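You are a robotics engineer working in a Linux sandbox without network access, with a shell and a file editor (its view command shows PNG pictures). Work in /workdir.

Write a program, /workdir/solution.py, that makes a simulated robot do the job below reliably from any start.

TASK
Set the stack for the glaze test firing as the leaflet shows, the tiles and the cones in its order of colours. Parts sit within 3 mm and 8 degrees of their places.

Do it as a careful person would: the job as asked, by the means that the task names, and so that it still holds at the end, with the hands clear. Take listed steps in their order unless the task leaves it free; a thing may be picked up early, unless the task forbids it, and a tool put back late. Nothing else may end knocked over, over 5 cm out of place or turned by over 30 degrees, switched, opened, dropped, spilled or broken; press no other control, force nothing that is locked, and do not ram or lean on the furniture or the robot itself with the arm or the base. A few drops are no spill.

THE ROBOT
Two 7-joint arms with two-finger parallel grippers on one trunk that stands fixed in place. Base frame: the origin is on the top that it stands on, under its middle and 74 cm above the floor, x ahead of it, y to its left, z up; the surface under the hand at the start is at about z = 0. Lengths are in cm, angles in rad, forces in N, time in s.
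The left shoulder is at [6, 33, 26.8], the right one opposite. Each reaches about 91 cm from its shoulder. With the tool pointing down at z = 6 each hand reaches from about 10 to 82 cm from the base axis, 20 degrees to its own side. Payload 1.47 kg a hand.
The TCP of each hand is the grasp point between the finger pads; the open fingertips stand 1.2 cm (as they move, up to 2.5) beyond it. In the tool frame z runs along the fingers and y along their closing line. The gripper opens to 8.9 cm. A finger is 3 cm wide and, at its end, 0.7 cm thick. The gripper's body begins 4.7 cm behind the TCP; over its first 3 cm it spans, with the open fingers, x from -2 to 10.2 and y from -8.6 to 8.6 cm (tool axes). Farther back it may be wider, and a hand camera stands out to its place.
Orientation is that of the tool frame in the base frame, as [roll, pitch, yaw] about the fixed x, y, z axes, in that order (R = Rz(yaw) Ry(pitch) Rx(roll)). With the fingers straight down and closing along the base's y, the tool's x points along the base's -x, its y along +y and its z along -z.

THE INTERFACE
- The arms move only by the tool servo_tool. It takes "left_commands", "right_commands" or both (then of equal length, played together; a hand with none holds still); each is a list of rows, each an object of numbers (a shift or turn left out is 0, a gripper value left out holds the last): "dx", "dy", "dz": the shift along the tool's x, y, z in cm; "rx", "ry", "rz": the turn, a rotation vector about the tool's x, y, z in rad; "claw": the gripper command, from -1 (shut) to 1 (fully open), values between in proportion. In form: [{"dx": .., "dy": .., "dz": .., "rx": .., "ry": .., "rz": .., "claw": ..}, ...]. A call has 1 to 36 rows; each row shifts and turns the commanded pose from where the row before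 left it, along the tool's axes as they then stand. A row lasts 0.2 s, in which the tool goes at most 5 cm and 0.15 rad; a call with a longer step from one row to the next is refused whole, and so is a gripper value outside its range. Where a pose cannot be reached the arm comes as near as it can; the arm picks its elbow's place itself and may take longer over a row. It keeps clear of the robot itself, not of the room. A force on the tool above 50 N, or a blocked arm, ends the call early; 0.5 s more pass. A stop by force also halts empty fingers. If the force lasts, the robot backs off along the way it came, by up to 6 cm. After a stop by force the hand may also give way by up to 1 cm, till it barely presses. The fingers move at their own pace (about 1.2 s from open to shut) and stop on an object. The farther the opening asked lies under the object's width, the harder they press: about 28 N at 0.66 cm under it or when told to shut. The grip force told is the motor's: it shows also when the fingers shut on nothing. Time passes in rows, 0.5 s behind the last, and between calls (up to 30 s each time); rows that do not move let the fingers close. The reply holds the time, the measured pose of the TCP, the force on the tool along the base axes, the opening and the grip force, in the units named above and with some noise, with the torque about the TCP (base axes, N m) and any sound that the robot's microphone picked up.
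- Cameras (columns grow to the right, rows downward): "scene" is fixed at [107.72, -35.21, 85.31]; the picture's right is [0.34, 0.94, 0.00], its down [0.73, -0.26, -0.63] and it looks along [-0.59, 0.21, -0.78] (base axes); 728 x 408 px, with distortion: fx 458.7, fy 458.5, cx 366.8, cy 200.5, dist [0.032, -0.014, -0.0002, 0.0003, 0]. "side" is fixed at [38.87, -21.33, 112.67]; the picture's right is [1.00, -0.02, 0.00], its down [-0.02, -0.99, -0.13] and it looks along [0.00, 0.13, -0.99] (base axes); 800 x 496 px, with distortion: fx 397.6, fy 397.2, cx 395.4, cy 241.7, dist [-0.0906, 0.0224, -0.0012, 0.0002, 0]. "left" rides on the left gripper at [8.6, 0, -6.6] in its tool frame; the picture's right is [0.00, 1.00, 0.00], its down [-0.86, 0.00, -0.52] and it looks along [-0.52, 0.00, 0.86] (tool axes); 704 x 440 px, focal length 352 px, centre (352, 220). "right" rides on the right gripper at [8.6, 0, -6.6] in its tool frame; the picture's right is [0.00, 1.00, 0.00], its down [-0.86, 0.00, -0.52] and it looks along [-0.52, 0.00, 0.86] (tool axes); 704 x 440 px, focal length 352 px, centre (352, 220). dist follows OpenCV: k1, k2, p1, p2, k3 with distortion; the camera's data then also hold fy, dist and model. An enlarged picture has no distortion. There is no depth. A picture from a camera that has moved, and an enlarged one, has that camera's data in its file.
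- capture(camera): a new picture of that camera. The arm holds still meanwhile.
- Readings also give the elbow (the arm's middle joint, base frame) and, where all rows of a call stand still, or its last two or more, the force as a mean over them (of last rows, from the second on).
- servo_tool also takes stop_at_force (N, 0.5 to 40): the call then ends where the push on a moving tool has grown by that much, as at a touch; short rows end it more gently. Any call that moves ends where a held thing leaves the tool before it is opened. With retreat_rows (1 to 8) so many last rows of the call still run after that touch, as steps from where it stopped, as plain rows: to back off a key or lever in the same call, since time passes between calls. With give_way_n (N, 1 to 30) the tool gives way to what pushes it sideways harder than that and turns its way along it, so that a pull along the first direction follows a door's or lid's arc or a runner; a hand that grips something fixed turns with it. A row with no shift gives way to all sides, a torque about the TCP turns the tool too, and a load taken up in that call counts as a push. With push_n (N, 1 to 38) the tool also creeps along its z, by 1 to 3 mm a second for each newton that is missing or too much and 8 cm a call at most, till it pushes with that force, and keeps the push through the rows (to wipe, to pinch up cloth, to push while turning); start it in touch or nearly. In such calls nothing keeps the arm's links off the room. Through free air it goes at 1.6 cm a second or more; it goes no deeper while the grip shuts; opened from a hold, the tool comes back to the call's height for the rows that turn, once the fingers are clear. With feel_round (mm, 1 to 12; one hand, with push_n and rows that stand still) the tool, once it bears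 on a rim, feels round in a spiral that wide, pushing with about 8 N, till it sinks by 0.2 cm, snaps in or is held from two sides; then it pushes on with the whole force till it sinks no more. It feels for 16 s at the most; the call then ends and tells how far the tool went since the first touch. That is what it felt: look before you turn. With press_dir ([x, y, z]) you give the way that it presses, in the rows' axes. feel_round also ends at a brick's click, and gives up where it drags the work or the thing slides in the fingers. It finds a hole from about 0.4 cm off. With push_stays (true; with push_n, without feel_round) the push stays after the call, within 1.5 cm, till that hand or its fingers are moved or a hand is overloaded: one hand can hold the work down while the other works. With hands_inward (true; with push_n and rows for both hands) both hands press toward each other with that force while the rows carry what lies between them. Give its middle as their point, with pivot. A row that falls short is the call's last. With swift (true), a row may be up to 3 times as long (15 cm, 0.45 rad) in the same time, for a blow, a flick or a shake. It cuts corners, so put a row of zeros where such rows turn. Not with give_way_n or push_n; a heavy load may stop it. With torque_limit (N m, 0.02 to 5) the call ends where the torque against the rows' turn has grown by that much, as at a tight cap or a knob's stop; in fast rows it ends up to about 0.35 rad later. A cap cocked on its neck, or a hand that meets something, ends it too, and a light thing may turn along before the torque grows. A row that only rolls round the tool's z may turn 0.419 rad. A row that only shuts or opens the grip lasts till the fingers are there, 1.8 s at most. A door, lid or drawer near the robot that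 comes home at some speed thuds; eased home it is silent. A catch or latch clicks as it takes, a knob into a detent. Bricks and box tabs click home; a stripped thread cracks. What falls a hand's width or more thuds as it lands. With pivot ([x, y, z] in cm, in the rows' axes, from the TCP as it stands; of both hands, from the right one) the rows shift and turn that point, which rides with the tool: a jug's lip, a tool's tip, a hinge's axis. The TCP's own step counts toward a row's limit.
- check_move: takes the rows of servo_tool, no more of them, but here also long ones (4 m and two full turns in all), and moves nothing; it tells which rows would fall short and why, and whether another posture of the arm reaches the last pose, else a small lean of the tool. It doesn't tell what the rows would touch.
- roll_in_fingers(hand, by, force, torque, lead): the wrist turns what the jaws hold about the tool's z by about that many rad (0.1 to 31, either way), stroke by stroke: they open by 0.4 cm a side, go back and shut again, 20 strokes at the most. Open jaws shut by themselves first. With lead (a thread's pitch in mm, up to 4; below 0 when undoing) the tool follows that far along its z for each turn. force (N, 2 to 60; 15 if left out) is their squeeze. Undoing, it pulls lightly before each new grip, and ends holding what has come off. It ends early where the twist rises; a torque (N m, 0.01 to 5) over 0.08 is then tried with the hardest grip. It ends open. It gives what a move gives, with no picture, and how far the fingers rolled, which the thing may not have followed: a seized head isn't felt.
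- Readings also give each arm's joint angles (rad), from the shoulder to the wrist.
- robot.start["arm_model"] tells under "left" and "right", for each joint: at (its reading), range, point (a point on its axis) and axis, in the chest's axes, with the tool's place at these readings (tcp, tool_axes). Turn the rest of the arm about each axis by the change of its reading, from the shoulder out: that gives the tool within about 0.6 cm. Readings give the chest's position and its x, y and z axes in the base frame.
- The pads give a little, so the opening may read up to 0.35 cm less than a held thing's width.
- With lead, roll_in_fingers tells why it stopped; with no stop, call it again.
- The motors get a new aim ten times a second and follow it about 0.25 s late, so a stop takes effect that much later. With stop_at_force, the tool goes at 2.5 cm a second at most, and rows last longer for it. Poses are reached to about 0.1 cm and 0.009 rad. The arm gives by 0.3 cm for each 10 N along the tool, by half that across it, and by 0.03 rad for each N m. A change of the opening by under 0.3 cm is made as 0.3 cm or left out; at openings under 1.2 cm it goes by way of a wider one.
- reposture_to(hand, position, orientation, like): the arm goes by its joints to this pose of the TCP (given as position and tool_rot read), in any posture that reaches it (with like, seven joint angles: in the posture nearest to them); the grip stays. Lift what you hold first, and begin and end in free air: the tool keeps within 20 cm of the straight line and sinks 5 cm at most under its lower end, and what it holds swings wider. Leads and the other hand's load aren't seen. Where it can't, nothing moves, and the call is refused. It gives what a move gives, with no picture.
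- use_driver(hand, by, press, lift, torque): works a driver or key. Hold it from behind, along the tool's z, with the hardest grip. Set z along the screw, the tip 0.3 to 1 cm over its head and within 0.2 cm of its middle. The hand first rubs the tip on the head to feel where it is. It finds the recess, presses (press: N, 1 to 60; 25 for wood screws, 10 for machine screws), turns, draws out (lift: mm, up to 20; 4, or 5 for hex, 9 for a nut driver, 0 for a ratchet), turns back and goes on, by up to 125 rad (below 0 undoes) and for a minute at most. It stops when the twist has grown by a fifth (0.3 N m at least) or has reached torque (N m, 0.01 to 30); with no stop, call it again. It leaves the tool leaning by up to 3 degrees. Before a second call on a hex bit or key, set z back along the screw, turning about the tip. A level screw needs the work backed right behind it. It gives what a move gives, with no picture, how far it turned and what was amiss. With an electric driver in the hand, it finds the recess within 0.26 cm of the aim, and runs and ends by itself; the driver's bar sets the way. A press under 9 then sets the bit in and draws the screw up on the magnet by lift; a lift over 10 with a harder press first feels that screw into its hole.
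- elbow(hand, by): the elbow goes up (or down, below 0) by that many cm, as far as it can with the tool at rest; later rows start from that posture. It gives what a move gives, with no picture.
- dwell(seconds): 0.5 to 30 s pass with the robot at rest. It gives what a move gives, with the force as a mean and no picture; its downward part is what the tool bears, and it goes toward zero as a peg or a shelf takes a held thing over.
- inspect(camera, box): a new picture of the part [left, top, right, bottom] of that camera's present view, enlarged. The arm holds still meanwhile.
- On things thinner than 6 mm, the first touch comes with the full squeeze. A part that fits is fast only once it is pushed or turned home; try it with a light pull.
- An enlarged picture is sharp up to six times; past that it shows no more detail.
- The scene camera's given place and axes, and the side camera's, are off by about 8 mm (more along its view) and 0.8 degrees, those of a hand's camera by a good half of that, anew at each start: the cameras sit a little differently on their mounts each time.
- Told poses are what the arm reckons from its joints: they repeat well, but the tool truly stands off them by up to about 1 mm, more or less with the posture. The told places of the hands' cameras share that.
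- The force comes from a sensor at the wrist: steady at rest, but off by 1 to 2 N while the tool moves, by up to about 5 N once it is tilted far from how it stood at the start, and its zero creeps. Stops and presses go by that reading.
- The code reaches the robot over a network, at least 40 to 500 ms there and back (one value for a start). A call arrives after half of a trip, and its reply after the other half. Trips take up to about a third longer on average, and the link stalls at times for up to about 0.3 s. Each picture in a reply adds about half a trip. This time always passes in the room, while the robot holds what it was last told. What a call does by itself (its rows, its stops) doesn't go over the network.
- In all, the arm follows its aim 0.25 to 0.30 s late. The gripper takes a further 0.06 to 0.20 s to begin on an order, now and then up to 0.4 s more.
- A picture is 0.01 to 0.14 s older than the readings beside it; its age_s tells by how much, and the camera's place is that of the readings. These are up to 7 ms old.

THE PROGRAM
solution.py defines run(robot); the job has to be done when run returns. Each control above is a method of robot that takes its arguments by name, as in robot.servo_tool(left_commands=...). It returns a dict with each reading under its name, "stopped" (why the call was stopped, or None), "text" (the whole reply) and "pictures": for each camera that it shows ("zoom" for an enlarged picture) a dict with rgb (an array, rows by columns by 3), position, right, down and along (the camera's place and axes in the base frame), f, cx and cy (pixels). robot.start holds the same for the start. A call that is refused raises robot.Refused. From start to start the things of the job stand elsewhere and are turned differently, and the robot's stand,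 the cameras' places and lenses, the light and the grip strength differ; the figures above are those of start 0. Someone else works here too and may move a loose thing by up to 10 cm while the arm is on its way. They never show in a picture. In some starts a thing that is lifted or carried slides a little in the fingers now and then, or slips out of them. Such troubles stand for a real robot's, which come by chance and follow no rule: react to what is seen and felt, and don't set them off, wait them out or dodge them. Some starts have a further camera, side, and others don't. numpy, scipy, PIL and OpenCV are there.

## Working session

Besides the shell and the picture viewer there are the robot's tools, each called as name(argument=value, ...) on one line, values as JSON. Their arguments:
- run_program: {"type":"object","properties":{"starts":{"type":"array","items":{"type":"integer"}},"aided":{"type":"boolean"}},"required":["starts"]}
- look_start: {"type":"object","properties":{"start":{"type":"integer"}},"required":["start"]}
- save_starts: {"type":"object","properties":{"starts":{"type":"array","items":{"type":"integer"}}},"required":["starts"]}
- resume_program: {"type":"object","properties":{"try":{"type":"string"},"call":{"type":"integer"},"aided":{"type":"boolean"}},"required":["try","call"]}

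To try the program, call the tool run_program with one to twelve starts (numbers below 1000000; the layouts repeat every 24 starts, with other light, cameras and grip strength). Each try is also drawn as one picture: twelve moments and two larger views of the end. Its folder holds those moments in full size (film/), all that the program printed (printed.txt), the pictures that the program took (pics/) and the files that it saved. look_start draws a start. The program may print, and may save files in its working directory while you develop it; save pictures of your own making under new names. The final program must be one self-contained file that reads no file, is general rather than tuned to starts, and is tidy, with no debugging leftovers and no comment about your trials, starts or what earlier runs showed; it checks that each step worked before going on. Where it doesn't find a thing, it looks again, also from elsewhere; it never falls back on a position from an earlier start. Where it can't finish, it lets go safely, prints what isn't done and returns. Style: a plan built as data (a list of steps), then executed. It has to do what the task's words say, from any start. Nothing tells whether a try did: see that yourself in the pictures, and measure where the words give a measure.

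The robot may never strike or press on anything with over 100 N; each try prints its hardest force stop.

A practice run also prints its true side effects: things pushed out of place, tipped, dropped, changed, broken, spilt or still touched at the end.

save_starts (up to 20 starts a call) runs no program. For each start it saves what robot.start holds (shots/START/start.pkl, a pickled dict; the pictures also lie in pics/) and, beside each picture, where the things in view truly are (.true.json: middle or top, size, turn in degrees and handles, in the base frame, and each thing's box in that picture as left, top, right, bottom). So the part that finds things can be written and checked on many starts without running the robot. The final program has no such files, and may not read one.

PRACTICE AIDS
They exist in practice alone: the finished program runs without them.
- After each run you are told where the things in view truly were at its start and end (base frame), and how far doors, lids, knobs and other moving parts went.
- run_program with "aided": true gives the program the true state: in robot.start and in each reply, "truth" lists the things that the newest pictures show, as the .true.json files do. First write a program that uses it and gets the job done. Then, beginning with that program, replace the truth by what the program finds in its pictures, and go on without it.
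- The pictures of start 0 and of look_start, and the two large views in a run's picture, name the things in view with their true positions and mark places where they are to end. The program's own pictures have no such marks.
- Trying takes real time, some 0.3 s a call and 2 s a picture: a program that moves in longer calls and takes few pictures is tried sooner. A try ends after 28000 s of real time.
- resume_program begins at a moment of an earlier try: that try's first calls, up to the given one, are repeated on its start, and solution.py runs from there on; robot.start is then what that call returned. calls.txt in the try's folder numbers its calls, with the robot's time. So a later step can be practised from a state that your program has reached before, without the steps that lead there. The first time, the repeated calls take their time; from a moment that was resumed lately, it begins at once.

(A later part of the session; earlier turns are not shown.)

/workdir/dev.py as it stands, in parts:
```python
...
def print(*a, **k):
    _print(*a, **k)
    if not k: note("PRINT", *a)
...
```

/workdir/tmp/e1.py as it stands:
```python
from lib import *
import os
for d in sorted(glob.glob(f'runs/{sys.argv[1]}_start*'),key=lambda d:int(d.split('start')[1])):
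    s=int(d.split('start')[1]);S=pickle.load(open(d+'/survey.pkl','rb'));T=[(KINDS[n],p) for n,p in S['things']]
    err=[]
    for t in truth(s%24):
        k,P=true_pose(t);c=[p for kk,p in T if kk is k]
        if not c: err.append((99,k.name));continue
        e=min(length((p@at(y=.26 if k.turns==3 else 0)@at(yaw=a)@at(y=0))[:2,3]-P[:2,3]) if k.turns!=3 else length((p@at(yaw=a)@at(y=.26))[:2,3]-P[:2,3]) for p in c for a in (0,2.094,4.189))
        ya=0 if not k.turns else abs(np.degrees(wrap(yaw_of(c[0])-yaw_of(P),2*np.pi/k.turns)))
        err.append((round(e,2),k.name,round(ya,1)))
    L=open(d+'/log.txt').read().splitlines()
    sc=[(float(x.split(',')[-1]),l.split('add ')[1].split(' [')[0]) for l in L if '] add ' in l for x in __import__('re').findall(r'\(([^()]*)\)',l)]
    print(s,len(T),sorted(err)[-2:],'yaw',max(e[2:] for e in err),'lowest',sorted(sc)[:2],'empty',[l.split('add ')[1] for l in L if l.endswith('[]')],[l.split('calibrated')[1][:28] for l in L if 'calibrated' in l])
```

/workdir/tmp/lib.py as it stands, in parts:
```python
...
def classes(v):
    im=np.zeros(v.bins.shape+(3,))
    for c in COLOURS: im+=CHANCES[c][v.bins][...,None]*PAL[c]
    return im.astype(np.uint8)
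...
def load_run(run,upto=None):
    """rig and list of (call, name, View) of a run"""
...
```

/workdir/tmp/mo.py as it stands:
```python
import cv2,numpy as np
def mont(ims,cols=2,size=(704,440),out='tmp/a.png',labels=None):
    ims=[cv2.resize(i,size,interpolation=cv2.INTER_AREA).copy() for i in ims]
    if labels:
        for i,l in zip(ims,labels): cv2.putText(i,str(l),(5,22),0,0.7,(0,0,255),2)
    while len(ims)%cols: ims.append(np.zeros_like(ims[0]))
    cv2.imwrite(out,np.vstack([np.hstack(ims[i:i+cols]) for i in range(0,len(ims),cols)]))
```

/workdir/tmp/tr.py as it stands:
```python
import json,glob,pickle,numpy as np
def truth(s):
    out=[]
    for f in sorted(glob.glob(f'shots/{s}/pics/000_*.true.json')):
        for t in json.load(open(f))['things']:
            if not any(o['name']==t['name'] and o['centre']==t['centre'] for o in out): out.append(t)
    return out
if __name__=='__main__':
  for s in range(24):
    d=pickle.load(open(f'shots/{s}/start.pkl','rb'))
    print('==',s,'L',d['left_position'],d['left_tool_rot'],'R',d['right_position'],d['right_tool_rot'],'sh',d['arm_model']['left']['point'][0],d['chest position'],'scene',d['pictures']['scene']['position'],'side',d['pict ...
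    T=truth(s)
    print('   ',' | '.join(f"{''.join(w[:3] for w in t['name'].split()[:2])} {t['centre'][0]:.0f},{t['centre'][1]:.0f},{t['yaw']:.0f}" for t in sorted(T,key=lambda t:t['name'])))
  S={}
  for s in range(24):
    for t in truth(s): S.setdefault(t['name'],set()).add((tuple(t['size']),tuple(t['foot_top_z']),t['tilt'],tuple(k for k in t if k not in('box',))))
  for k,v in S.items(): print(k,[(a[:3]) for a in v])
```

run_program(starts=[9,12,13,14,15,16,17,18,19,20,21,23])

```text
start 9: the program ran to its end; ended at 78 s after 38 calls; force stops 0; side effects: none; picture: runs/010_start9/film.png
truly, at the start (base frame, cm): marked bottom shelf middle [57.7, 3.7, 0.8], turned 0.0 degrees; spigot prop middle [20.3, 5.3, 3.0], turned 29.0 degrees; prop extension middle [36.1, 29.0, 1.4], turned -68.0 degrees; spigot prop middle [34.0, -20.7, 3.0], turned 168.0 degrees; prop extension middle [49.0, -15.0, 1.4], turned -140.0 degrees; spigot prop middle [24.1, -4.6, 3.0], turned -41.0 degrees; prop extension middle [53.4, -24.0, 1.4], turned 101.0 degrees; slotted tile setter middle [35.8, -1.7, 1.0], turned -18.0 degrees; blue trial tile middle [31.1, 15.8, 3.6], turned 3.0 degrees; green trial tile middle [36.9, 16.1, 3.6], turned 3.0 degrees; red trial tile middle [25.3, 15.5, 3.6], turned 3.0 degrees; thin top shelf middle [84.4, 8.2, 3.3], turned -5.0 degrees; cone plaque middle [81.2, -15.3, 0.8], turned 114.0 degrees; yellow witness cone middle [79.4, -6.3, 3.0], turned 28.0 degrees; pink witness cone middle [61.5, -19.0, 3.0], turned 2.0 degrees; grey witness cone middle [74.2, -14.3, 3.0], turned -32.0 degrees
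truly, at the end (base frame, cm): marked bottom shelf middle [57.7, 3.7, 0.8], turned 0.0 degrees; spigot prop middle [20.3, 5.3, 3.0], turned 29.0 degrees; prop extension middle [36.1, 29.0, 1.4], turned -68.0 degrees; spigot prop middle [34.0, -20.7, 3.0], turned 168.0 degrees; prop extension middle [49.0, -15.0, 1.4], turned -140.0 degrees; spigot prop middle [24.1, -4.6, 3.0], turned -41.0 degrees; prop extension middle [53.4, -24.0, 1.4], turned 101.0 degrees; slotted tile setter middle [35.8, -1.7, 1.0], turned -18.0 degrees; blue trial tile middle [31.1, 15.8, 3.6], turned 3.0 degrees; green trial tile middle [36.9, 16.1, 3.6], turned 3.0 degrees; red trial tile middle [25.3, 15.5, 3.6], turned 3.0 degrees; thin top shelf middle [84.4, 8.2, 3.3], turned -5.0 degrees; cone plaque middle [81.2, -15.3, 0.8], turned 114.0 degrees; yellow witness cone middle [79.4, -6.3, 3.0], turned 28.0 degrees; pink witness cone middle [61.5, -19.0, 3.0], turned 2.0 degrees; grey witness cone middle [74.2, -14.3, 3.0], turned -32.0 degrees
sim 77 real 139 cpu 20 calls 38

start 12: the program ran to its end; ended at 110 s after 55 calls; force stops 0; side effects: none; picture: runs/010_start12/film.png
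truly, at the start (base frame, cm): marked bottom shelf middle [35.2, 0.0, 0.8], turned 89.0 degrees; spigot prop middle [30.7, 38.7, 3.0], turned -128.0 degrees; prop extension middle [14.0, -4.4, 1.4], turned -172.0 degrees; spigot prop middle [19.5, 32.6, 3.0], turned -14.0 degrees; prop extension middle [24.8, 50.4, 1.4], turned 109.0 degrees; spigot prop middle [55.9, 35.0, 3.0], turned 66.0 degrees; prop extension middle [22.4, 9.0, 1.4], turned -84.0 degrees; slotted tile setter middle [19.6, 16.5, 1.0], turned -178.0 degrees; blue trial tile middle [42.9, 23.6, 3.6], turned -83.0 degrees; green trial tile middle [43.6, 17.9, 3.6], turned -83.0 degrees; red trial tile middle [42.2, 29.4, 3.6], turned -83.0 degrees; thin top shelf middle [36.9, -25.3, 3.3], turned -100.0 degrees; cone plaque middle [26.3, -51.6, 0.8], turned -176.0 degrees; yellow witness cone middle [12.0, -40.7, 3.0], turned 111.0 degrees; pink witness cone middle [10.7, -11.6, 3.0], turned -151.0 degrees; grey witness cone middle [21.7, -12.8, 3.0], turned 6.0 degrees
truly, at the end (base frame, cm): marked bottom shelf middle [35.2, 0.0, 0.8], turned 89.0 degrees; spigot prop middle [30.7, 38.7, 3.0], turned -128.0 degrees; prop extension middle [14.0, -4.4, 1.4], turned -172.0 degrees; spigot prop middle [19.5, 32.6, 3.0], turned -14.0 degrees; prop extension middle [24.8, 50.4, 1.4], turned 109.0 degrees; spigot prop middle [55.9, 35.0, 3.0], turned 66.0 degrees; prop extension middle [22.4, 9.0, 1.4], turned -84.0 degrees; slotted tile setter middle [19.6, 16.5, 1.0], turned -178.0 degrees; blue trial tile middle [42.9, 23.6, 3.6], turned -83.0 degrees; green trial tile middle [43.6, 17.9, 3.6], turned -83.0 degrees; red trial tile middle [42.2, 29.4, 3.6], turned -83.0 degrees; thin top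 shelf middle [36.9, -25.3, 3.3], turned -100.0 degrees; cone plaque middle [26.3, -51.6, 0.8], turned -176.0 degrees; yellow witness cone middle [12.0, -40.7, 3.0], turned 111.0 degrees; pink witness cone middle [10.7, -11.6, 3.0], turned -151.0 degrees; grey witness cone middle [21.7, -12.8, 3.0], turned 6.0 degrees
sim 110 real 200 cpu 30 calls 55

start 13: the program ran to its end; ended at 157 s after 71 calls; force stops 0; side effects: none; picture: runs/010_start13/film.png
truly, at the start (base frame, cm): marked bottom shelf middle [45.9, 3.8, 0.8], turned 90.0 degrees; spigot prop middle [55.7, -18.6, 3.0], turned 21.0 degrees; prop extension middle [21.3, 6.0, 1.4], turned 44.0 degrees; spigot prop middle [29.9, -18.1, 3.0], turned -158.0 degrees; prop extension middle [3.8, -7.6, 1.4], turned -103.0 degrees; spigot prop middle [13.1, -10.6, 3.0], turned 24.0 degrees; prop extension middle [19.9, -4.0, 1.4], turned -162.0 degrees; slotted tile setter middle [30.0, 11.7, 1.0], turned 77.0 degrees; blue trial tile middle [15.1, 16.3, 3.6], turned 0.0 degrees; green trial tile middle [20.9, 16.3, 3.6], turned 0.0 degrees; red trial tile middle [9.3, 16.3, 3.6], turned 0.0 degrees; thin top shelf middle [68.0, 5.7, 3.3], turned -6.0 degrees; cone plaque middle [42.2, -14.0, 0.8], turned 9.0 degrees; yellow witness cone middle [66.4, -25.2, 3.0], turned 68.0 degrees; pink witness cone middle [63.3, -19.9, 3.0], turned 81.0 degrees; grey witness cone middle [84.0, 3.5, 3.0], turned 14.0 degrees
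truly, at the end (base frame, cm): marked bottom shelf middle [45.9, 3.8, 0.8], turned 90.0 degrees; spigot prop middle [55.7, -18.6, 3.0], turned 21.0 degrees; prop extension middle [21.3, 6.0, 1.4], turned 44.0 degrees; spigot prop middle [29.9, -18.1, 3.0], turned -158.0 degrees; prop extension middle [3.8, -7.6, 1.4], turned -103.0 degrees; spigot prop middle [13.1, -10.6, 3.0], turned 24.0 degrees; prop extension middle [19.9, -4.0, 1.4], turned -162.0 degrees; slotted tile setter middle [30.0, 11.7, 1.0], turned 77.0 degrees; blue trial tile middle [15.1, 16.3, 3.6], turned 0.0 degrees; green trial tile middle [20.9, 16.3, 3.6], turned 0.0 degrees; red trial tile middle [9.3, 16.3, 3.6], turned 0.0 degrees; thin top shelf middle [68.0, 5.7, 3.3], turned -6.0 degrees; cone plaque middle [42.2, -14.0, 0.8], turned 9.0 degrees; yellow witness cone middle [66.4, -25.2, 3.0], turned 68.0 degrees; pink witness cone middle [63.3, -19.9, 3.0], turned 81.0 degrees; grey witness cone middle [84.0, 3.5, 3.0], turned 14.0 degrees
Choosing another viewpoint: no clear way for the left arm.
sim 157 real 306 cpu 47 calls 70

start 14: the program ran to its end; ended at 92 s after 46 calls; force stops 0; side effects: none; picture: runs/010_start14/film.png
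truly, at the start (base frame, cm): marked bottom shelf middle [57.7, -7.7, 0.8], turned -77.0 degrees; spigot prop middle [41.4, -11.3, 3.0], turned 109.0 degrees; prop extension middle [51.5, 15.7, 1.4], turned -152.0 degrees; spigot prop middle [30.1, 6.2, 3.0], turned 90.0 degrees; prop extension middle [35.2, 22.1, 1.4], turned -67.0 degrees; spigot prop middle [21.3, -9.7, 3.0], turned -119.0 degrees; prop extension middle [26.9, -0.5, 1.4], turned 74.0 degrees; slotted tile setter middle [19.7, 22.7, 1.0], turned 106.0 degrees; blue trial tile middle [35.5, 14.5, 3.6], turned 0.0 degrees; green trial tile middle [41.3, 14.5, 3.6], turned 0.0 degrees; red trial tile middle [29.7, 14.5, 3.6], turned 0.0 degrees; thin top shelf middle [88.9, 7.9, 3.3], turned -5.0 degrees; cone plaque middle [61.3, 16.0, 0.8], turned 143.0 degrees; yellow witness cone middle [86.1, -19.4, 3.0], turned 56.0 degrees; pink witness cone middle [71.3, -21.2, 3.0], turned -90.0 degrees; grey witness cone middle [72.3, 5.4, 3.0], turned -118.0 degrees
truly, at the end (base frame, cm): marked bottom shelf middle [57.7, -7.7, 0.8], turned -77.0 degrees; spigot prop middle [41.4, -11.3, 3.0], turned 109.0 degrees; prop extension middle [51.5, 15.7, 1.4], turned -152.0 degrees; spigot prop middle [30.1, 6.2, 3.0], turned 90.0 degrees; prop extension middle [35.2, 22.1, 1.4], turned -67.0 degrees; spigot prop middle [21.3, -9.7, 3.0], turned -119.0 degrees; prop extension middle [26.9, -0.5, 1.4], turned 74.0 degrees; slotted tile setter middle [19.7, 22.7, 1.0], turned 106.0 degrees; blue trial tile middle [35.5, 14.5, 3.6], turned 0.0 degrees; green trial tile middle [41.3, 14.5, 3.6], turned 0.0 degrees; red trial tile middle [29.7, 14.5, 3.6], turned 0.0 degrees; thin top shelf middle [88.9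, 7.9, 3.3], turned -5.0 degrees; cone plaque middle [61.3, 16.0, 0.8], turned 143.0 degrees; yellow witness cone middle [86.1, -19.4, 3.0], turned 56.0 degrees; pink witness cone middle [71.3, -21.2, 3.0], turned -90.0 degrees; grey witness cone middle [72.3, 5.4, 3.0], turned -118.0 degrees
sim 92 real 170 cpu 24 calls 46

start 15: the program ran to its end; ended at 122 s after 70 calls; force stops 0; side effects: none; picture: runs/010_start15/film.png
truly, at the start (base frame, cm): marked bottom shelf middle [33.8, 1.4, 0.8], turned 178.0 degrees; spigot prop middle [24.1, 16.0, 3.0], turned 129.0 degrees; prop extension middle [32.9, 48.7, 1.4], turned -155.0 degrees; spigot prop middle [30.7, 29.8, 3.0], turned 96.0 degrees; prop extension middle [15.5, 9.1, 1.4], turned -113.0 degrees; spigot prop middle [23.8, 30.9, 3.0], turned 85.0 degrees; prop extension middle [56.0, 19.7, 1.4], turned -158.0 degrees; slotted tile setter middle [37.6, 25.9, 1.0], turned -84.0 degrees; blue trial tile middle [45.7, 22.4, 3.6], turned -95.0 degrees; green trial tile middle [45.3, 16.6, 3.6], turned -95.0 degrees; red trial tile middle [46.2, 28.1, 3.6], turned -95.0 degrees; thin top shelf middle [35.3, -22.5, 3.3], turned -93.0 degrees; cone plaque middle [5.9, -14.3, 0.8], turned 128.0 degrees; yellow witness cone middle [16.1, -39.1, 3.0], turned 69.0 degrees; pink witness cone middle [18.1, -24.5, 3.0], turned -123.0 degrees; grey witness cone middle [24.4, -46.4, 3.0], turned -92.0 degrees
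truly, at the end (base frame, cm): marked bottom shelf middle [33.8, 1.4, 0.8], turned 178.0 degrees; spigot prop middle [24.1, 16.0, 3.0], turned 129.0 degrees; prop extension middle [32.9, 48.7, 1.4], turned -155.0 degrees; spigot prop middle [30.7, 29.8, 3.0], turned 96.0 degrees; prop extension middle [15.5, 9.1, 1.4], turned -113.0 degrees; spigot prop middle [23.8, 30.9, 3.0], turned 85.0 degrees; prop extension middle [56.0, 19.7, 1.4], turned -158.0 degrees; slotted tile setter middle [37.6, 25.9, 1.0], turned -84.0 degrees; blue trial tile middle [45.7, 22.4, 3.6], turned -95.0 degrees; green trial tile middle [45.3, 16.6, 3.6], turned -95.0 degrees; red trial tile middle [46.2, 28.1, 3.6], turned -95.0 degrees; thin top shelf middle [35.3, -22.5, 3.3], turned -93.0 degrees; cone plaque middle [5.9, -14.3, 0.8], turned 128.0 degrees; yellow witness cone middle [16.1, -39.1, 3.0], turned 69.0 degrees; pink witness cone middle [18.1, -24.5, 3.0], turned -123.0 degrees; grey witness cone middle [24.4, -46.4, 3.0], turned -92.0 degrees
20, in run
    try: _run(Spy())
         ~~~~^^^^^^^
  File "solution.py", line 1586, in run
    bench.survey()
    ~~~~~~~~~~~~^^
  File "solution.py", line 1493, in survey
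    self.add_all([LEAFLET, BOTTOM_SHELF])
    ~~~~~~~~~~~~^^^^^^^^^^^^^^^^^^^^^^^^^
  File "solution.py", line 1445, in add_all
    raise Trouble(f"not found: {', '.join(missing)}")
<run_path>.Trouble: not found: bottom shelf

sim 121 real 252 cpu 21 calls 70

start 16: the program ran to its end; ended at 126 s after 55 calls; force stops 0; side effects: none; picture: runs/010_start16/film.png
truly, at the start (base frame, cm): marked bottom shelf middle [60.8, -0.6, 0.8], turned 1.0 degrees; spigot prop middle [40.5, -9.7, 3.0], turned -176.0 degrees; prop extension middle [55.5, -13.9, 1.4], turned 100.0 degrees; spigot prop middle [25.6, -15.2, 3.0], turned 11.0 degrees; prop extension middle [50.1, -19.9, 1.4], turned -56.0 degrees; spigot prop middle [20.6, 3.2, 3.0], turned -139.0 degrees; prop extension middle [42.6, -17.0, 1.4], turned -126.0 degrees; slotted tile setter middle [40.6, -3.3, 1.0], turned 1.0 degrees; blue trial tile middle [40.0, 13.6, 3.6], turned 2.0 degrees; green trial tile middle [45.8, 13.8, 3.6], turned 2.0 degrees; red trial tile middle [34.2, 13.3, 3.6], turned 2.0 degrees; thin top shelf middle [88.0, 4.8, 3.3], turned 1.0 degrees; cone plaque middle [65.3, 12.5, 0.8], turned 6.0 degrees; yellow witness cone middle [76.3, -20.4, 3.0], turned -41.0 degrees; pink witness cone middle [89.1, -16.9, 3.0], turned 52.0 degrees; grey witness cone middle [56.5, -20.7, 3.0], turned 91.0 degrees
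truly, at the end (base frame, cm): marked bottom shelf middle [60.8, -0.6, 0.8], turned 1.0 degrees; spigot prop middle [40.5, -9.7, 3.0], turned -176.0 degrees; prop extension middle [55.5, -13.9, 1.4], turned 100.0 degrees; spigot prop middle [25.6, -15.2, 3.0], turned 11.0 degrees; prop extension middle [50.1, -19.9, 1.4], turned -56.0 degrees; spigot prop middle [20.6, 3.2, 3.0], turned -139.0 degrees; prop extension middle [42.6, -17.0, 1.4], turned -126.0 degrees; slotted tile setter middle [40.6, -3.3, 1.0], turned 1.0 degrees; blue trial tile middle [40.0, 13.6, 3.6], turned 2.0 degrees; green trial tile middle [45.8, 13.8, 3.6], turned 2.0 degrees; red trial tile middle [34.2, 13.3, 3.6], turned 2.0 degrees; thin top shelf middle [88.0, 4.8, 3.3], turned 1.0 degrees; cone plaque middle [65.3, 12.5, 0.8], turned 6.0 degrees; yellow witness cone middle [76.3, -20.4, 3.0], turned -41.0 degrees; pink witness cone middle [89.1, -16.9, 3.0], turned 52.0 degrees; grey witness cone middle [56.5, -20.7, 3.0], turned 91.0 degrees
sim 125 real 252 cpu 32 calls 55

start 17: the program ran to its end; ended at 29 s after 19 calls; force stops 0; side effects: none; picture: runs/010_start17/film.png
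truly, at the start (base frame, cm): marked bottom shelf middle [34.2, -3.4, 0.8], turned -175.0 degrees; spigot prop middle [15.6, -14.0, 3.0], turned -15.0 degrees; prop extension middle [51.3, 35.6, 1.4], turned 160.0 degrees; spigot prop middle [20.1, 19.7, 3.0], turned -105.0 degrees; prop extension middle [19.4, 11.5, 1.4], turned -112.0 degrees; spigot prop middle [26.6, 40.5, 3.0], turned -160.0 degrees; prop extension middle [31.3, 29.8, 1.4], turned 91.0 degrees; slotted tile setter middle [38.1, 20.3, 1.0], turned -77.0 degrees; blue trial tile middle [46.3, 17.9, 3.6], turned -86.0 degrees; green trial tile middle [46.7, 12.1, 3.6], turned -86.0 degrees; red trial tile middle [45.9, 23.7, 3.6], turned -86.0 degrees; thin top shelf middle [37.5, -31.5, 3.3], turned -90.0 degrees; cone plaque middle [32.8, -52.3, 0.8], turned -156.0 degrees; yellow witness cone middle [4.8, -17.1, 3.0], turned 105.0 degrees; pink witness cone middle [32.7, -16.6, 3.0], turned 106.0 degrees; grey witness cone middle [22.4, -21.5, 3.0], turned -174.0 degrees
truly, at the end (base frame, cm): marked bottom shelf middle [34.2, -3.4, 0.8], turned -175.0 degrees; spigot prop middle [15.6, -14.0, 3.0], turned -15.0 degrees; prop extension middle [51.3, 35.6, 1.4], turned 160.0 degrees; spigot prop middle [20.1, 19.7, 3.0], turned -105.0 degrees; prop extension middle [19.4, 11.5, 1.4], turned -112.0 degrees; spigot prop middle [26.6, 40.5, 3.0], turned -160.0 degrees; prop extension middle [31.3, 29.8, 1.4], turned 91.0 degrees; slotted tile setter middle [38.1, 20.3, 1.0], turned -77.0 degrees; blue trial tile middle [46.3, 17.9, 3.6], turned -86.0 degrees; green trial tile middle [46.7, 12.1, 3.6], turned -86.0 degrees; red trial tile middle [45.9, 23.7, 3.6], turned -86.0 degrees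; thin top shelf middle [37.5, -31.5, 3.3], turned -90.0 degrees; cone plaque middle [32.8, -52.3, 0.8], turned -156.0 degrees; yellow witness cone middle [4.8, -17.1, 3.0], turned 105.0 degrees; pink witness cone middle [32.7, -16.6, 3.0], turned 106.0 degrees; grey witness cone middle [22.4, -21.5, 3.0], turned -174.0 degrees
n
    try: _run(Spy())
         ~~~~^^^^^^^
  File "solution.py", line 1586, in run
    bench.survey()
    ~~~~~~~~~~~~^^
  File "solution.py", line 1493, in survey
    self.add_all([LEAFLET, BOTTOM_SHELF])
    ~~~~~~~~~~~~^^^^^^^^^^^^^^^^^^^^^^^^^
  File "solution.py", line 1445, in add_all
    raise Trouble(f"not found: {', '.join(missing)}")
<run_path>.Trouble: not found: leaflet, bottom shelf

sim 28 real 65 cpu 10 calls 19

start 18: the program ran to its end; ended at 93 s after 50 calls; force stops 0; side effects: none; picture: runs/010_start18/film.png
truly, at the start (base frame, cm): marked bottom shelf middle [52.8, 4.2, 0.8], turned 4.0 degrees; spigot prop middle [34.8, -19.4, 3.0], turned 56.0 degrees; prop extension middle [9.3, 9.8, 1.4], turned -153.0 degrees; spigot prop middle [7.7, -8.4, 3.0], turned -153.0 degrees; prop extension middle [19.1, -4.0, 1.4], turned -46.0 degrees; spigot prop middle [25.2, 25.1, 3.0], turned 56.0 degrees; prop extension middle [16.1, -16.9, 1.4], turned 13.0 degrees; slotted tile setter middle [26.0, 4.7, 1.0], turned 18.0 degrees; blue trial tile middle [26.4, 13.6, 3.6], turned -7.0 degrees; green trial tile middle [32.2, 12.8, 3.6], turned -7.0 degrees; red trial tile middle [20.7, 14.3, 3.6], turned -7.0 degrees; thin top shelf middle [77.5, 9.1, 3.3], turned -4.0 degrees; cone plaque middle [67.6, -18.8, 0.8], turned -46.0 degrees; yellow witness cone middle [71.5, -30.0, 3.0], turned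 -175.0 degrees; pink witness cone middle [88.4, -14.0, 3.0], turned 161.0 degrees; grey witness cone middle [72.6, -7.5, 3.0], turned 35.0 degrees
truly, at the end (base frame, cm): marked bottom shelf middle [52.8, 4.2, 0.8], turned 4.0 degrees; spigot prop middle [34.8, -19.4, 3.0], turned 56.0 degrees; prop extension middle [9.3, 9.8, 1.4], turned -153.0 degrees; spigot prop middle [7.7, -8.4, 3.0], turned -153.0 degrees; prop extension middle [19.1, -4.0, 1.4], turned -46.0 degrees; spigot prop middle [25.2, 25.1, 3.0], turned 56.0 degrees; prop extension middle [16.1, -16.9, 1.4], turned 13.0 degrees; slotted tile setter middle [26.0, 4.7, 1.0], turned 18.0 degrees; blue trial tile middle [26.4, 13.6, 3.6], turned -7.0 degrees; green trial tile middle [32.2, 12.8, 3.6], turned -7.0 degrees; red trial tile middle [20.7, 14.3, 3.6], turned -7.0 degrees; thin top shelf middle [77.5, 9.1, 3.3], turned -4.0 degrees; cone plaque middle [67.6, -18.8, 0.8], turned -46.0 degrees; yellow witness cone middle [71.5, -30.0, 3.0], turned -175.0 degrees; pink witness cone middle [88.4, -14.0, 3.0], turned 161.0 degrees; grey witness cone middle [72.6, -7.5, 3.0], turned 35.0 degrees
sim 93 real 203 cpu 30 calls 50

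start 19: the program ran to its end; ended at 64 s after 34 calls; force stops 0; side effects: none; picture: runs/010_start19/film.png
truly, at the start (base frame, cm): marked bottom shelf middle [49.2, 7.3, 0.8], turned 0.0 degrees; spigot prop middle [30.9, 0.6, 3.0], turned 104.0 degrees; prop extension middle [17.1, -2.8, 1.4], turned -8.0 degrees; spigot prop middle [22.3, 31.7, 3.0], turned -6.0 degrees; prop extension middle [2.7, -11.4, 1.4], turned 179.0 degrees; spigot prop middle [17.5, -8.0, 3.0], turned 79.0 degrees; prop extension middle [28.2, 22.9, 1.4], turned 76.0 degrees; slotted tile setter middle [17.0, 5.5, 1.0], turned 162.0 degrees; blue trial tile middle [24.5, 15.3, 3.6], turned -1.0 degrees; green trial tile middle [30.3, 15.2, 3.6], turned -1.0 degrees; red trial tile middle [18.7, 15.5, 3.6], turned -1.0 degrees; thin top shelf middle [79.1, 7.1, 3.3], turned -17.0 degrees; cone plaque middle [64.4, -25.0, 0.8], turned -57.0 degrees; yellow witness cone middle [64.6, -3.8, 3.0], turned -92.0 degrees; pink witness cone middle [53.3, -19.1, 3.0], turned -173.0 degrees; grey witness cone middle [68.8, -12.8, 3.0], turned 81.0 degrees
truly, at the end (base frame, cm): marked bottom shelf middle [49.2, 7.3, 0.8], turned 0.0 degrees; spigot prop middle [30.9, 0.6, 3.0], turned 104.0 degrees; prop extension middle [17.1, -2.8, 1.4], turned -8.0 degrees; spigot prop middle [22.3, 31.7, 3.0], turned -6.0 degrees; prop extension middle [2.7, -11.4, 1.4], turned 179.0 degrees; spigot prop middle [17.5, -8.0, 3.0], turned 79.0 degrees; prop extension middle [28.2, 22.9, 1.4], turned 76.0 degrees; slotted tile setter middle [17.0, 5.5, 1.0], turned 162.0 degrees; blue trial tile middle [24.5, 15.3, 3.6], turned -1.0 degrees; green trial tile middle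 [30.3, 15.2, 3.6], turned -1.0 degrees; red trial tile middle [18.7, 15.5, 3.6], turned -1.0 degrees; thin top shelf middle [79.1, 7.1, 3.3], turned -17.0 degrees; cone plaque middle [64.4, -25.0, 0.8], turned -57.0 degrees; yellow witness cone middle [64.6, -3.8, 3.0], turned -92.0 degrees; pink witness cone middle [53.3, -19.1, 3.0], turned -173.0 degrees; grey witness cone middle [68.8, -12.8, 3.0], turned 81.0 degrees
sim 64 real 158 cpu 20 calls 34

start 20: the program ran to its end; ended at 61 s after 35 calls; force stops 0; side effects: none; picture: runs/010_start20/film.png
truly, at the start (base frame, cm): marked bottom shelf middle [30.4, 9.0, 0.8], turned -92.0 degrees; spigot prop middle [14.2, -0.2, 3.0], turned -168.0 degrees; prop extension middle [39.3, 48.7, 1.4], turned 17.0 degrees; spigot prop middle [46.2, 2.2, 3.0], turned -50.0 degrees; prop extension middle [43.9, 32.6, 1.4], turned 0.0 degrees; spigot prop middle [13.4, 43.0, 3.0], turned 40.0 degrees; prop extension middle [17.2, 30.8, 1.4], turned -172.0 degrees; slotted tile setter middle [26.3, 49.3, 1.0], turned -61.0 degrees; blue trial tile middle [36.7, 33.4, 3.6], turned -85.0 degrees; green trial tile middle [37.2, 27.7, 3.6], turned -85.0 degrees; red trial tile middle [36.2, 39.2, 3.6], turned -85.0 degrees; thin top shelf middle [38.6, -22.4, 3.3], turned -87.0 degrees; cone plaque middle [37.7, -38.2, 0.8], turned 161.0 degrees; yellow witness cone middle [22.9, -43.4, 3.0], turned 117.0 degrees; pink witness cone middle [32.3, -5.0, 3.0], turned 13.0 degrees; grey witness cone middle [18.2, -23.4, 3.0], turned 96.0 degrees
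truly, at the end (base frame, cm): marked bottom shelf middle [30.4, 9.0, 0.8], turned -92.0 degrees; spigot prop middle [14.2, -0.2, 3.0], turned -168.0 degrees; prop extension middle [39.3, 48.7, 1.4], turned 17.0 degrees; spigot prop middle [46.2, 2.2, 3.0], turned -50.0 degrees; prop extension middle [43.9, 32.6, 1.4], turned 0.0 degrees; spigot prop middle [13.4, 43.0, 3.0], turned 40.0 degrees; prop extension middle [17.2, 30.8, 1.4], turned -172.0 degrees; slotted tile setter middle [26.3, 49.3, 1.0], turned -61.0 degrees; blue trial tile middle [36.7, 33.4, 3.6], turned -85.0 degrees; green trial tile middle [37.2, 27.7, 3.6], turned -85.0 degrees; red trial tile middle [36.2, 39.2, 3.6], turned -85.0 degrees; thin top shelf middle [38.6, -22.4, 3.3], turned -87.0 degrees; cone plaque middle [37.7, -38.2, 0.8], turned 161.0 degrees; yellow witness cone middle [22.9, -43.4, 3.0], turned 117.0 degrees; pink witness cone middle [32.3, -5.0, 3.0], turned 13.0 degrees; grey witness cone middle [18.2, -23.4, 3.0], turned 96.0 degrees
sim 61 real 141 cpu 17 calls 34

start 21: the program ran to its end; ended at 88 s after 41 calls; force stops 0; side effects: none; picture: runs/010_start21/film.png
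truly, at the start (base frame, cm): marked bottom shelf middle [40.0, 0.5, 0.8], turned 0.0 degrees; spigot prop middle [39.5, -14.4, 3.0], turned 48.0 degrees; prop extension middle [14.8, -4.1, 1.4], turned 153.0 degrees; spigot prop middle [30.5, -25.0, 3.0], turned 52.0 degrees; prop extension middle [-3.9, -11.1, 1.4], turned 76.0 degrees; spigot prop middle [24.8, -0.7, 3.0], turned 13.0 degrees; prop extension middle [4.2, -8.4, 1.4], turned 138.0 degrees; slotted tile setter middle [2.3, -19.8, 1.0], turned 8.0 degrees; blue trial tile middle [14.2, 10.9, 3.6], turned 8.0 degrees; green trial tile middle [20.0, 11.7, 3.6], turned 8.0 degrees; red trial tile middle [8.5, 10.0, 3.6], turned 8.0 degrees; thin top shelf middle [67.8, 7.6, 3.3], turned -17.0 degrees; cone plaque middle [47.1, -27.2, 0.8], turned -75.0 degrees; yellow witness cone middle [34.9, -12.1, 3.0], turned -2.0 degrees; pink witness cone middle [49.7, 15.5, 3.0], turned 80.0 degrees; grey witness cone middle [82.6, 5.0, 3.0], turned -16.0 degrees
truly, at the end (base frame, cm): marked bottom shelf middle [40.0, 0.5, 0.8], turned 0.0 degrees; spigot prop middle [39.5, -14.4, 3.0], turned 48.0 degrees; prop extension middle [14.8, -4.1, 1.4], turned 153.0 degrees; spigot prop middle [30.5, -25.0, 3.0], turned 52.0 degrees; prop extension middle [-3.9, -11.1, 1.4], turned 76.0 degrees; spigot prop middle [24.8, -0.7, 3.0], turned 13.0 degrees; prop extension middle [4.2, -8.4, 1.4], turned 138.0 degrees; slotted tile setter middle [2.3, -19.8, 1.0], turned 8.0 degrees; blue trial tile middle [14.2, 10.9, 3.6], turned 8.0 degrees; green trial tile middle [20.0, 11.7, 3.6], turned 8.0 degrees; red trial tile middle [8.5, 10.0, 3.6], turned 8.0 degrees; thin top shelf middle [67.8, 7.6, 3.3], turned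 -17.0 degrees; cone plaque middle [47.1, -27.2, 0.8], turned -75.0 degrees; yellow witness cone middle [34.9, -12.1, 3.0], turned -2.0 degrees; pink witness cone middle [49.7, 15.5, 3.0], turned 80.0 degrees; grey witness cone middle [82.6, 5.0, 3.0], turned -16.0 degrees
Choosing another viewpoint: no clear way for the left arm.
sim 88 real 181 cpu 25 calls 41

start 23: the program ran to its end; ended at 77 s after 43 calls; force stops 0; side effects: none; picture: runs/010_start23/film.png
truly, at the start (base frame, cm): marked bottom shelf middle [37.2, -21.0, 0.8], turned -46.0 degrees; spigot prop middle [19.0, -26.7, 3.0], turned 70.0 degrees; prop extension middle [9.1, -6.8, 1.4], turned -41.0 degrees; spigot prop middle [2.8, 12.5, 3.0], turned 108.0 degrees; prop extension middle [2.0, -12.0, 1.4], turned -118.0 degrees; spigot prop middle [15.6, -15.9, 3.0], turned -58.0 degrees; prop extension middle [29.8, 18.7, 1.4], turned 156.0 degrees; slotted tile setter middle [19.1, -6.4, 1.0], turned -42.0 degrees; blue trial tile middle [22.8, 0.9, 3.6], turned -57.0 degrees; green trial tile middle [25.9, -4.0, 3.6], turned -57.0 degrees; red trial tile middle [19.7, 5.8, 3.6], turned -57.0 degrees; thin top shelf middle [60.6, -35.3, 3.3], turned -43.0 degrees; cone plaque middle [72.1, -48.0, 0.8], turned 36.0 degrees; yellow witness cone middle [40.7, -39.6, 3.0], turned -75.0 degrees; pink witness cone middle [33.1, -34.7, 3.0], turned -46.0 degrees; grey witness cone middle [42.3, -55.7, 3.0], turned 29.0 degrees
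truly, at the end (base frame, cm): marked bottom shelf middle [37.2, -21.0, 0.8], turned -46.0 degrees; spigot prop middle [19.0, -26.7, 3.0], turned 70.0 degrees; prop extension middle [9.1, -6.8, 1.4], turned -41.0 degrees; spigot prop middle [2.8, 12.5, 3.0], turned 108.0 degrees; prop extension middle [2.0, -12.0, 1.4], turned -118.0 degrees; spigot prop middle [15.6, -15.9, 3.0], turned -58.0 degrees; prop extension middle [29.8, 18.7, 1.4], turned 156.0 degrees; slotted tile setter middle [19.1, -6.4, 1.0], turned -42.0 degrees; blue trial tile middle [22.8, 0.9, 3.6], turned -57.0 degrees; green trial tile middle [25.9, -4.0, 3.6], turned -57.0 degrees; red trial tile middle [19.7, 5.8, 3.6], turned -57.0 degrees; thin top shelf middle [60.6, -35.3, 3.3], turned -43.0 degrees; cone plaque middle [72.1, -48.0, 0.8], turned 36.0 degrees; yellow witness cone middle [40.7, -39.6, 3.0], turned -75.0 degrees; pink witness cone middle [33.1, -34.7, 3.0], turned -46.0 degrees; grey witness cone middle [42.3, -55.7, 3.0], turned 29.0 degrees
sim 77 real 158 cpu 25 calls 43
```

```bash
cd /workdir && cat runs/010_start15/log.txt | cut -c1-200 | head -40; echo; cat runs/010_start17/log.txt | cut -c1-200| head -30; for s in 9 12 13 14 16 18 19 20 21 23; do python tmp/e1.py 010_start$s; done; cat src/65_table.py
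```

```text
[2 t2 c2] table 359.0 [ -5.6 -61.7] [76.1 63.2] [3141, 0, 0, 0]
[2 t2 c2] cover 2 0.676
[4 t8 c3] table 0.0 [ -7. -63.] [77. 67.] [3148, 0, 0, 0]
[4 t8 c3] cover 3 0.443
[6 t13 c3] table 0.0 [ -7. -70.] [77. 67.] [3149, 0, 0, 0]
[6 t13 c3] cover 4 0.304
[8 t17 c4] table 0.0 [ -7. -70.] [77. 68.] [3544, 0, 0, 0]
[8 t17 c4] cover 5 0.204
[10 t19 c5] table 0.0 [ -7. -70.] [77. 68.] [3533, 0, 0, 0]
[10 t19 c5] cover 6 0.149
[12 t22 c5] table 0.0 [ -7. -70.] [77. 69.] [3533, 0, 0, 0]
[12 t22 c5] cover 7 0.121
[14 t26 c6] table 0.0 [ -7. -69.] [77. 69.] [3539, 0, 0, 0]
[14 t26 c6] cover 8 0.094
[16 t28 c7] table 0.0 [ -8. -69.] [76. 69.] [3535, 0, 0, 0]
[16 t28 c7] cover 9 0.075
[19 t34 c8] table 0.0 [ -8. -69.] [76. 69.] [3535, 0, 0, 0]
[19 t34 c8] cover 10 0.066
[19 t34 c8] add leaflet [(52.58, -9.39, 0.01, -85.6, 1.26)]
[19 t34 c9] add bottom shelf []
[19 t34 c9] cover 0 1.0
[21 t38 c9] cover 1 0.547
[25 t47 c10] cover 2 0.306
[27 t50 c10] cover 3 0.262
[30 t56 c11] cover 4 0.212
[32 t59 c11] cover 5 0.183
[34 t62 c13] add bottom shelf []
[34 t62 c13] cover 0 1.0
[36 t66 c13] cover 1 0.566
[38 t69 c13] cover 2 0.345
[41 t74 c14] cover 3 0.224
[43 t77 c14] cover 4 0.196
[45 t81 c14] cover 5 0.185
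[45 t81 c16] add bottom shelf []
[45 t81 c16] cover 0 1.0
[47 t85 c16] cover 1 0.546
[49 t87 c16] cover 2 0.356
[51 t90 c16] cover 3 0.277
[53 t94 c16] cover 4 0.193
[55 t96 c16] cover 5 0.17

[1 t1 c2] table 0.0 [ -7. -71.] [74. 55.] [3172, 0, 0, 0]
[1 t1 c2] cover 1 0.824
[3 t4 c2] table 0.0 [ -7. -71.] [74. 55.] [3172, 0, 0, 0]
[3 t4 c2] cover 2 0.542
[5 t6 c3] table 0.0 [ 38. -71.] [ 74. -22.] [2749, 1117, 0, 0]
[5 t6 c3] cover 3 0.529
[7 t8 c3] table 0.0 [  9. -73.] [75. -5.] [3110, 2375, 0, 0]
[7 t8 c3] cover 4 0.091
[9 t11 c4] table 359.0 [  9.8 -72.1] [75.8 -4.1] [3950, 3085, 0, 0]
[9 t11 c4] cover 5 0.002
[9 t11 c4] add leaflet []
[9 t11 c5] add bottom shelf []
[9 t11 c5] cover 0 1.0
[11 t15 c5] table 359.0 [  9.  -72.1] [76.4 -4.1] [3975, 3153, 0, 0]
[11 t15 c5] cover 1 0.01
[11 t15 c5] add leaflet []
[11 t15 c6] add bottom shelf []
[11 t15 c6] cover 0 1.0
[13 t18 c6] table 0.0 [  8. -73.] [76. -4.] [3881, 3072, 0, 0]
[13 t18 c6] cover 1 0.016
[13 t18 c7] add leaflet []
[13 t18 c7] add bottom shelf []
[13 t18 c7] cover 0 1.0
[15 t21 c8] table 0.0 [  8. -73.] [76. -4.] [3891, 3070, 0, 0]
[15 t21 c8] cover 1 0.05
[17 t24 c8] table 0.0 [  8. -73.] [76. -4.] [3928, 3093, 0, 0]
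[17 t24 c8] cover 2 0.002
[17 t24 c9] add leaflet []
[17 t24 c9] add bottom shelf []
[17 t24 c9] cover 0 1.0
# ------------------------------------------------------------------- the table and the wall

class Table:
    """The table top, as a rectangle in the axes of its back edge (x points into the wall)."""

    def __init__(self, edge, low, high):
        self.edge, self.low, self.high = edge, low, high

    def area(self, step, centre=(0, 0, 0), reach=np.inf):
        """A grid of points on the top, up to that reach from a centre."""
        middle = apply(inverse(self.edge), np.array([centre], float))[0, :2].clip(self.low, self.high)
        xs, ys = (np.arange(a, b, step) for a, b in
                  zip(np.maximum(self.low, middle - reach), np.minimum(self.high, middle + reach)))
        x, y = np.meshgrid(xs, ys, indexing="ij")
        return apply(self.edge, np.stack([x, y, 0 * x], -1))


def measure_table(views):
    """Finds the table's top and the side on which the wall stands. None if that does not show."""
    area = box(np.arange(-50, 150), np.arange(-120, 120), (0,)).reshape(200, 240, 3)
    votes = {colour: np.zeros(area.shape[:2]) for colour in ("table", "cream", "brown")}
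    seen = np.full(area.shape[:2], 0.1)
    for view in views:
        sees = view.sees(area.reshape(-1, 3)).reshape(area.shape[:2])
        sees &= length(area - view.eye[:3, 3]) < 3 * view.eye[2, 3]
        pixels = view.project(area)[0]
        seen += sees
        for colour, vote in votes.items():
            vote += sees * view.chance(colour, pixels)
    top, wall, floor = (cv2.GaussianBlur(vote / seen, (0, 0), 2) for vote in votes.values())
    fall = -np.stack(np.gradient(top), -1)
    border = (top * (wall + floor) > 0.1) & (length(fall) > 0.03)
    count, labels, sizes, _ = cv2.connectedComponentsWithStats(np.uint8(top > 0.5))
    inside = area[(labels > 0) & (sizes[labels, cv2.CC_STAT_AREA] > 300)]
    if len(inside) < 1000:
        return None

    def border_length(angle):
        """The length of the longest straight border that faces that way."""
        normal = np.array([np.cos(angle), np.sin(angle)])
        weights = (fall[border] @ normal).clip(0) ** 5 / length(fall[border]) ** 4
        counts = np.histogram(area[border][:, :2] @ normal, 800, (-200, 200), weights=weights)[0]
        return gaussian_filter1d(counts.astype(float), 2).max()

    sides = np.radians(np.arange(90)[:, None] + (0, 90, 180, 270))
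    options = []
    for angle in max(sides, key=lambda four: sum(border_length(a) ** 2 for a in four)):
        local = apply(at(yaw=-angle), inside)[:, :2]
        low, high = np.sort(local, axis=0)[[25, -25]]
        beyond = area @ spin(2, angle)[:, 0] - high[0]
        evidence = (wall - 2 * floor)[(beyond > 4) & (beyond < 40)].sum()
        options.append((evidence * (high[0] - low[0] < 100) * (high[0] > 38), angle, low, high))
    options.sort(key=lambda option: -option[0])
    evidence, angle, low, high = options[0]
    note("table", np.degrees(angle).round(), low.round(1), high.round(1), [round(o[0]) for o in options])  #D
    if evidence < 100 + 2 * max(options[1][0], 0):
        return None
    return Table(at(yaw=angle) @ at(high[0]), low - (high[0] - 1, -1), high - (high[0] + 1, 1))
```

```bash
cd /workdir/tmp && cat e1.py; cat > t24.py <<'E'
from lib import *
ims=[]
for run in ('010_start15','010_start17'):
    rig,vs=load_run(run,19)
    print(run,{n:c.table for n,c in rig.cameras.items()})
    for _,n,v in vs[3:6]:
        ims+=[v.rgb[...,::-1],classes(v)]
mont(ims,4,(440,275))
E
python t24.py
```

```text
from lib import *
import os
for d in sorted(glob.glob(f'runs/{sys.argv[1]}_start*'),key=lambda d:int(d.split('start')[1])):
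    s=int(d.split('start')[1]);S=pickle.load(open(d+'/survey.pkl','rb'));T=[(KINDS[n],p) for n,p in S['things']]
    err=[]
    for t in truth(s%24):
        k,P=true_pose(t);c=[p for kk,p in T if kk is k]
        if not c: err.append((99,k.name));continue
        e=min(length((p@at(y=.26 if k.turns==3 else 0)@at(yaw=a)@at(y=0))[:2,3]-P[:2,3]) if k.turns!=3 else length((p@at(yaw=a)@at(y=.26))[:2,3]-P[:2,3]) for p in c for a in (0,2.094,4.189))
        ya=0 if not k.turns else abs(np.degrees(wrap(yaw_of(c[0])-yaw_of(P),2*np.pi/k.turns)))
        err.append((round(e,2),k.name,round(ya,1)))
    L=open(d+'/log.txt').read().splitlines()
    sc=[(float(x.split(',')[-1]),l.split('add ')[1].split(' [')[0]) for l in L if '] add ' in l for x in __import__('re').findall(r'\(([^()]*)\)',l)]
    print(s,len(T),sorted(err)[-2:],'yaw',max(e[2:] for e in err),'lowest',sorted(sc)[:2],'empty',[l.split('add ')[1] for l in L if l.endswith('[]')],[l.split('calibrated')[1][:28] for l in L if 'calibrated' in l])
010_start15 {'scene': array([102., 104.,  81.], dtype=float32), 'left': array([105., 105.,  78.], dtype=float32), 'right': array([104., 100.,  73.], dtype=float32)}
010_start17 {'scene': array([100.,  98.,  73.], dtype=float32), 'left': array([ 75., 107.,  52.], dtype=float32), 'right': array([97., 95., 70.], dtype=float32)}
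```

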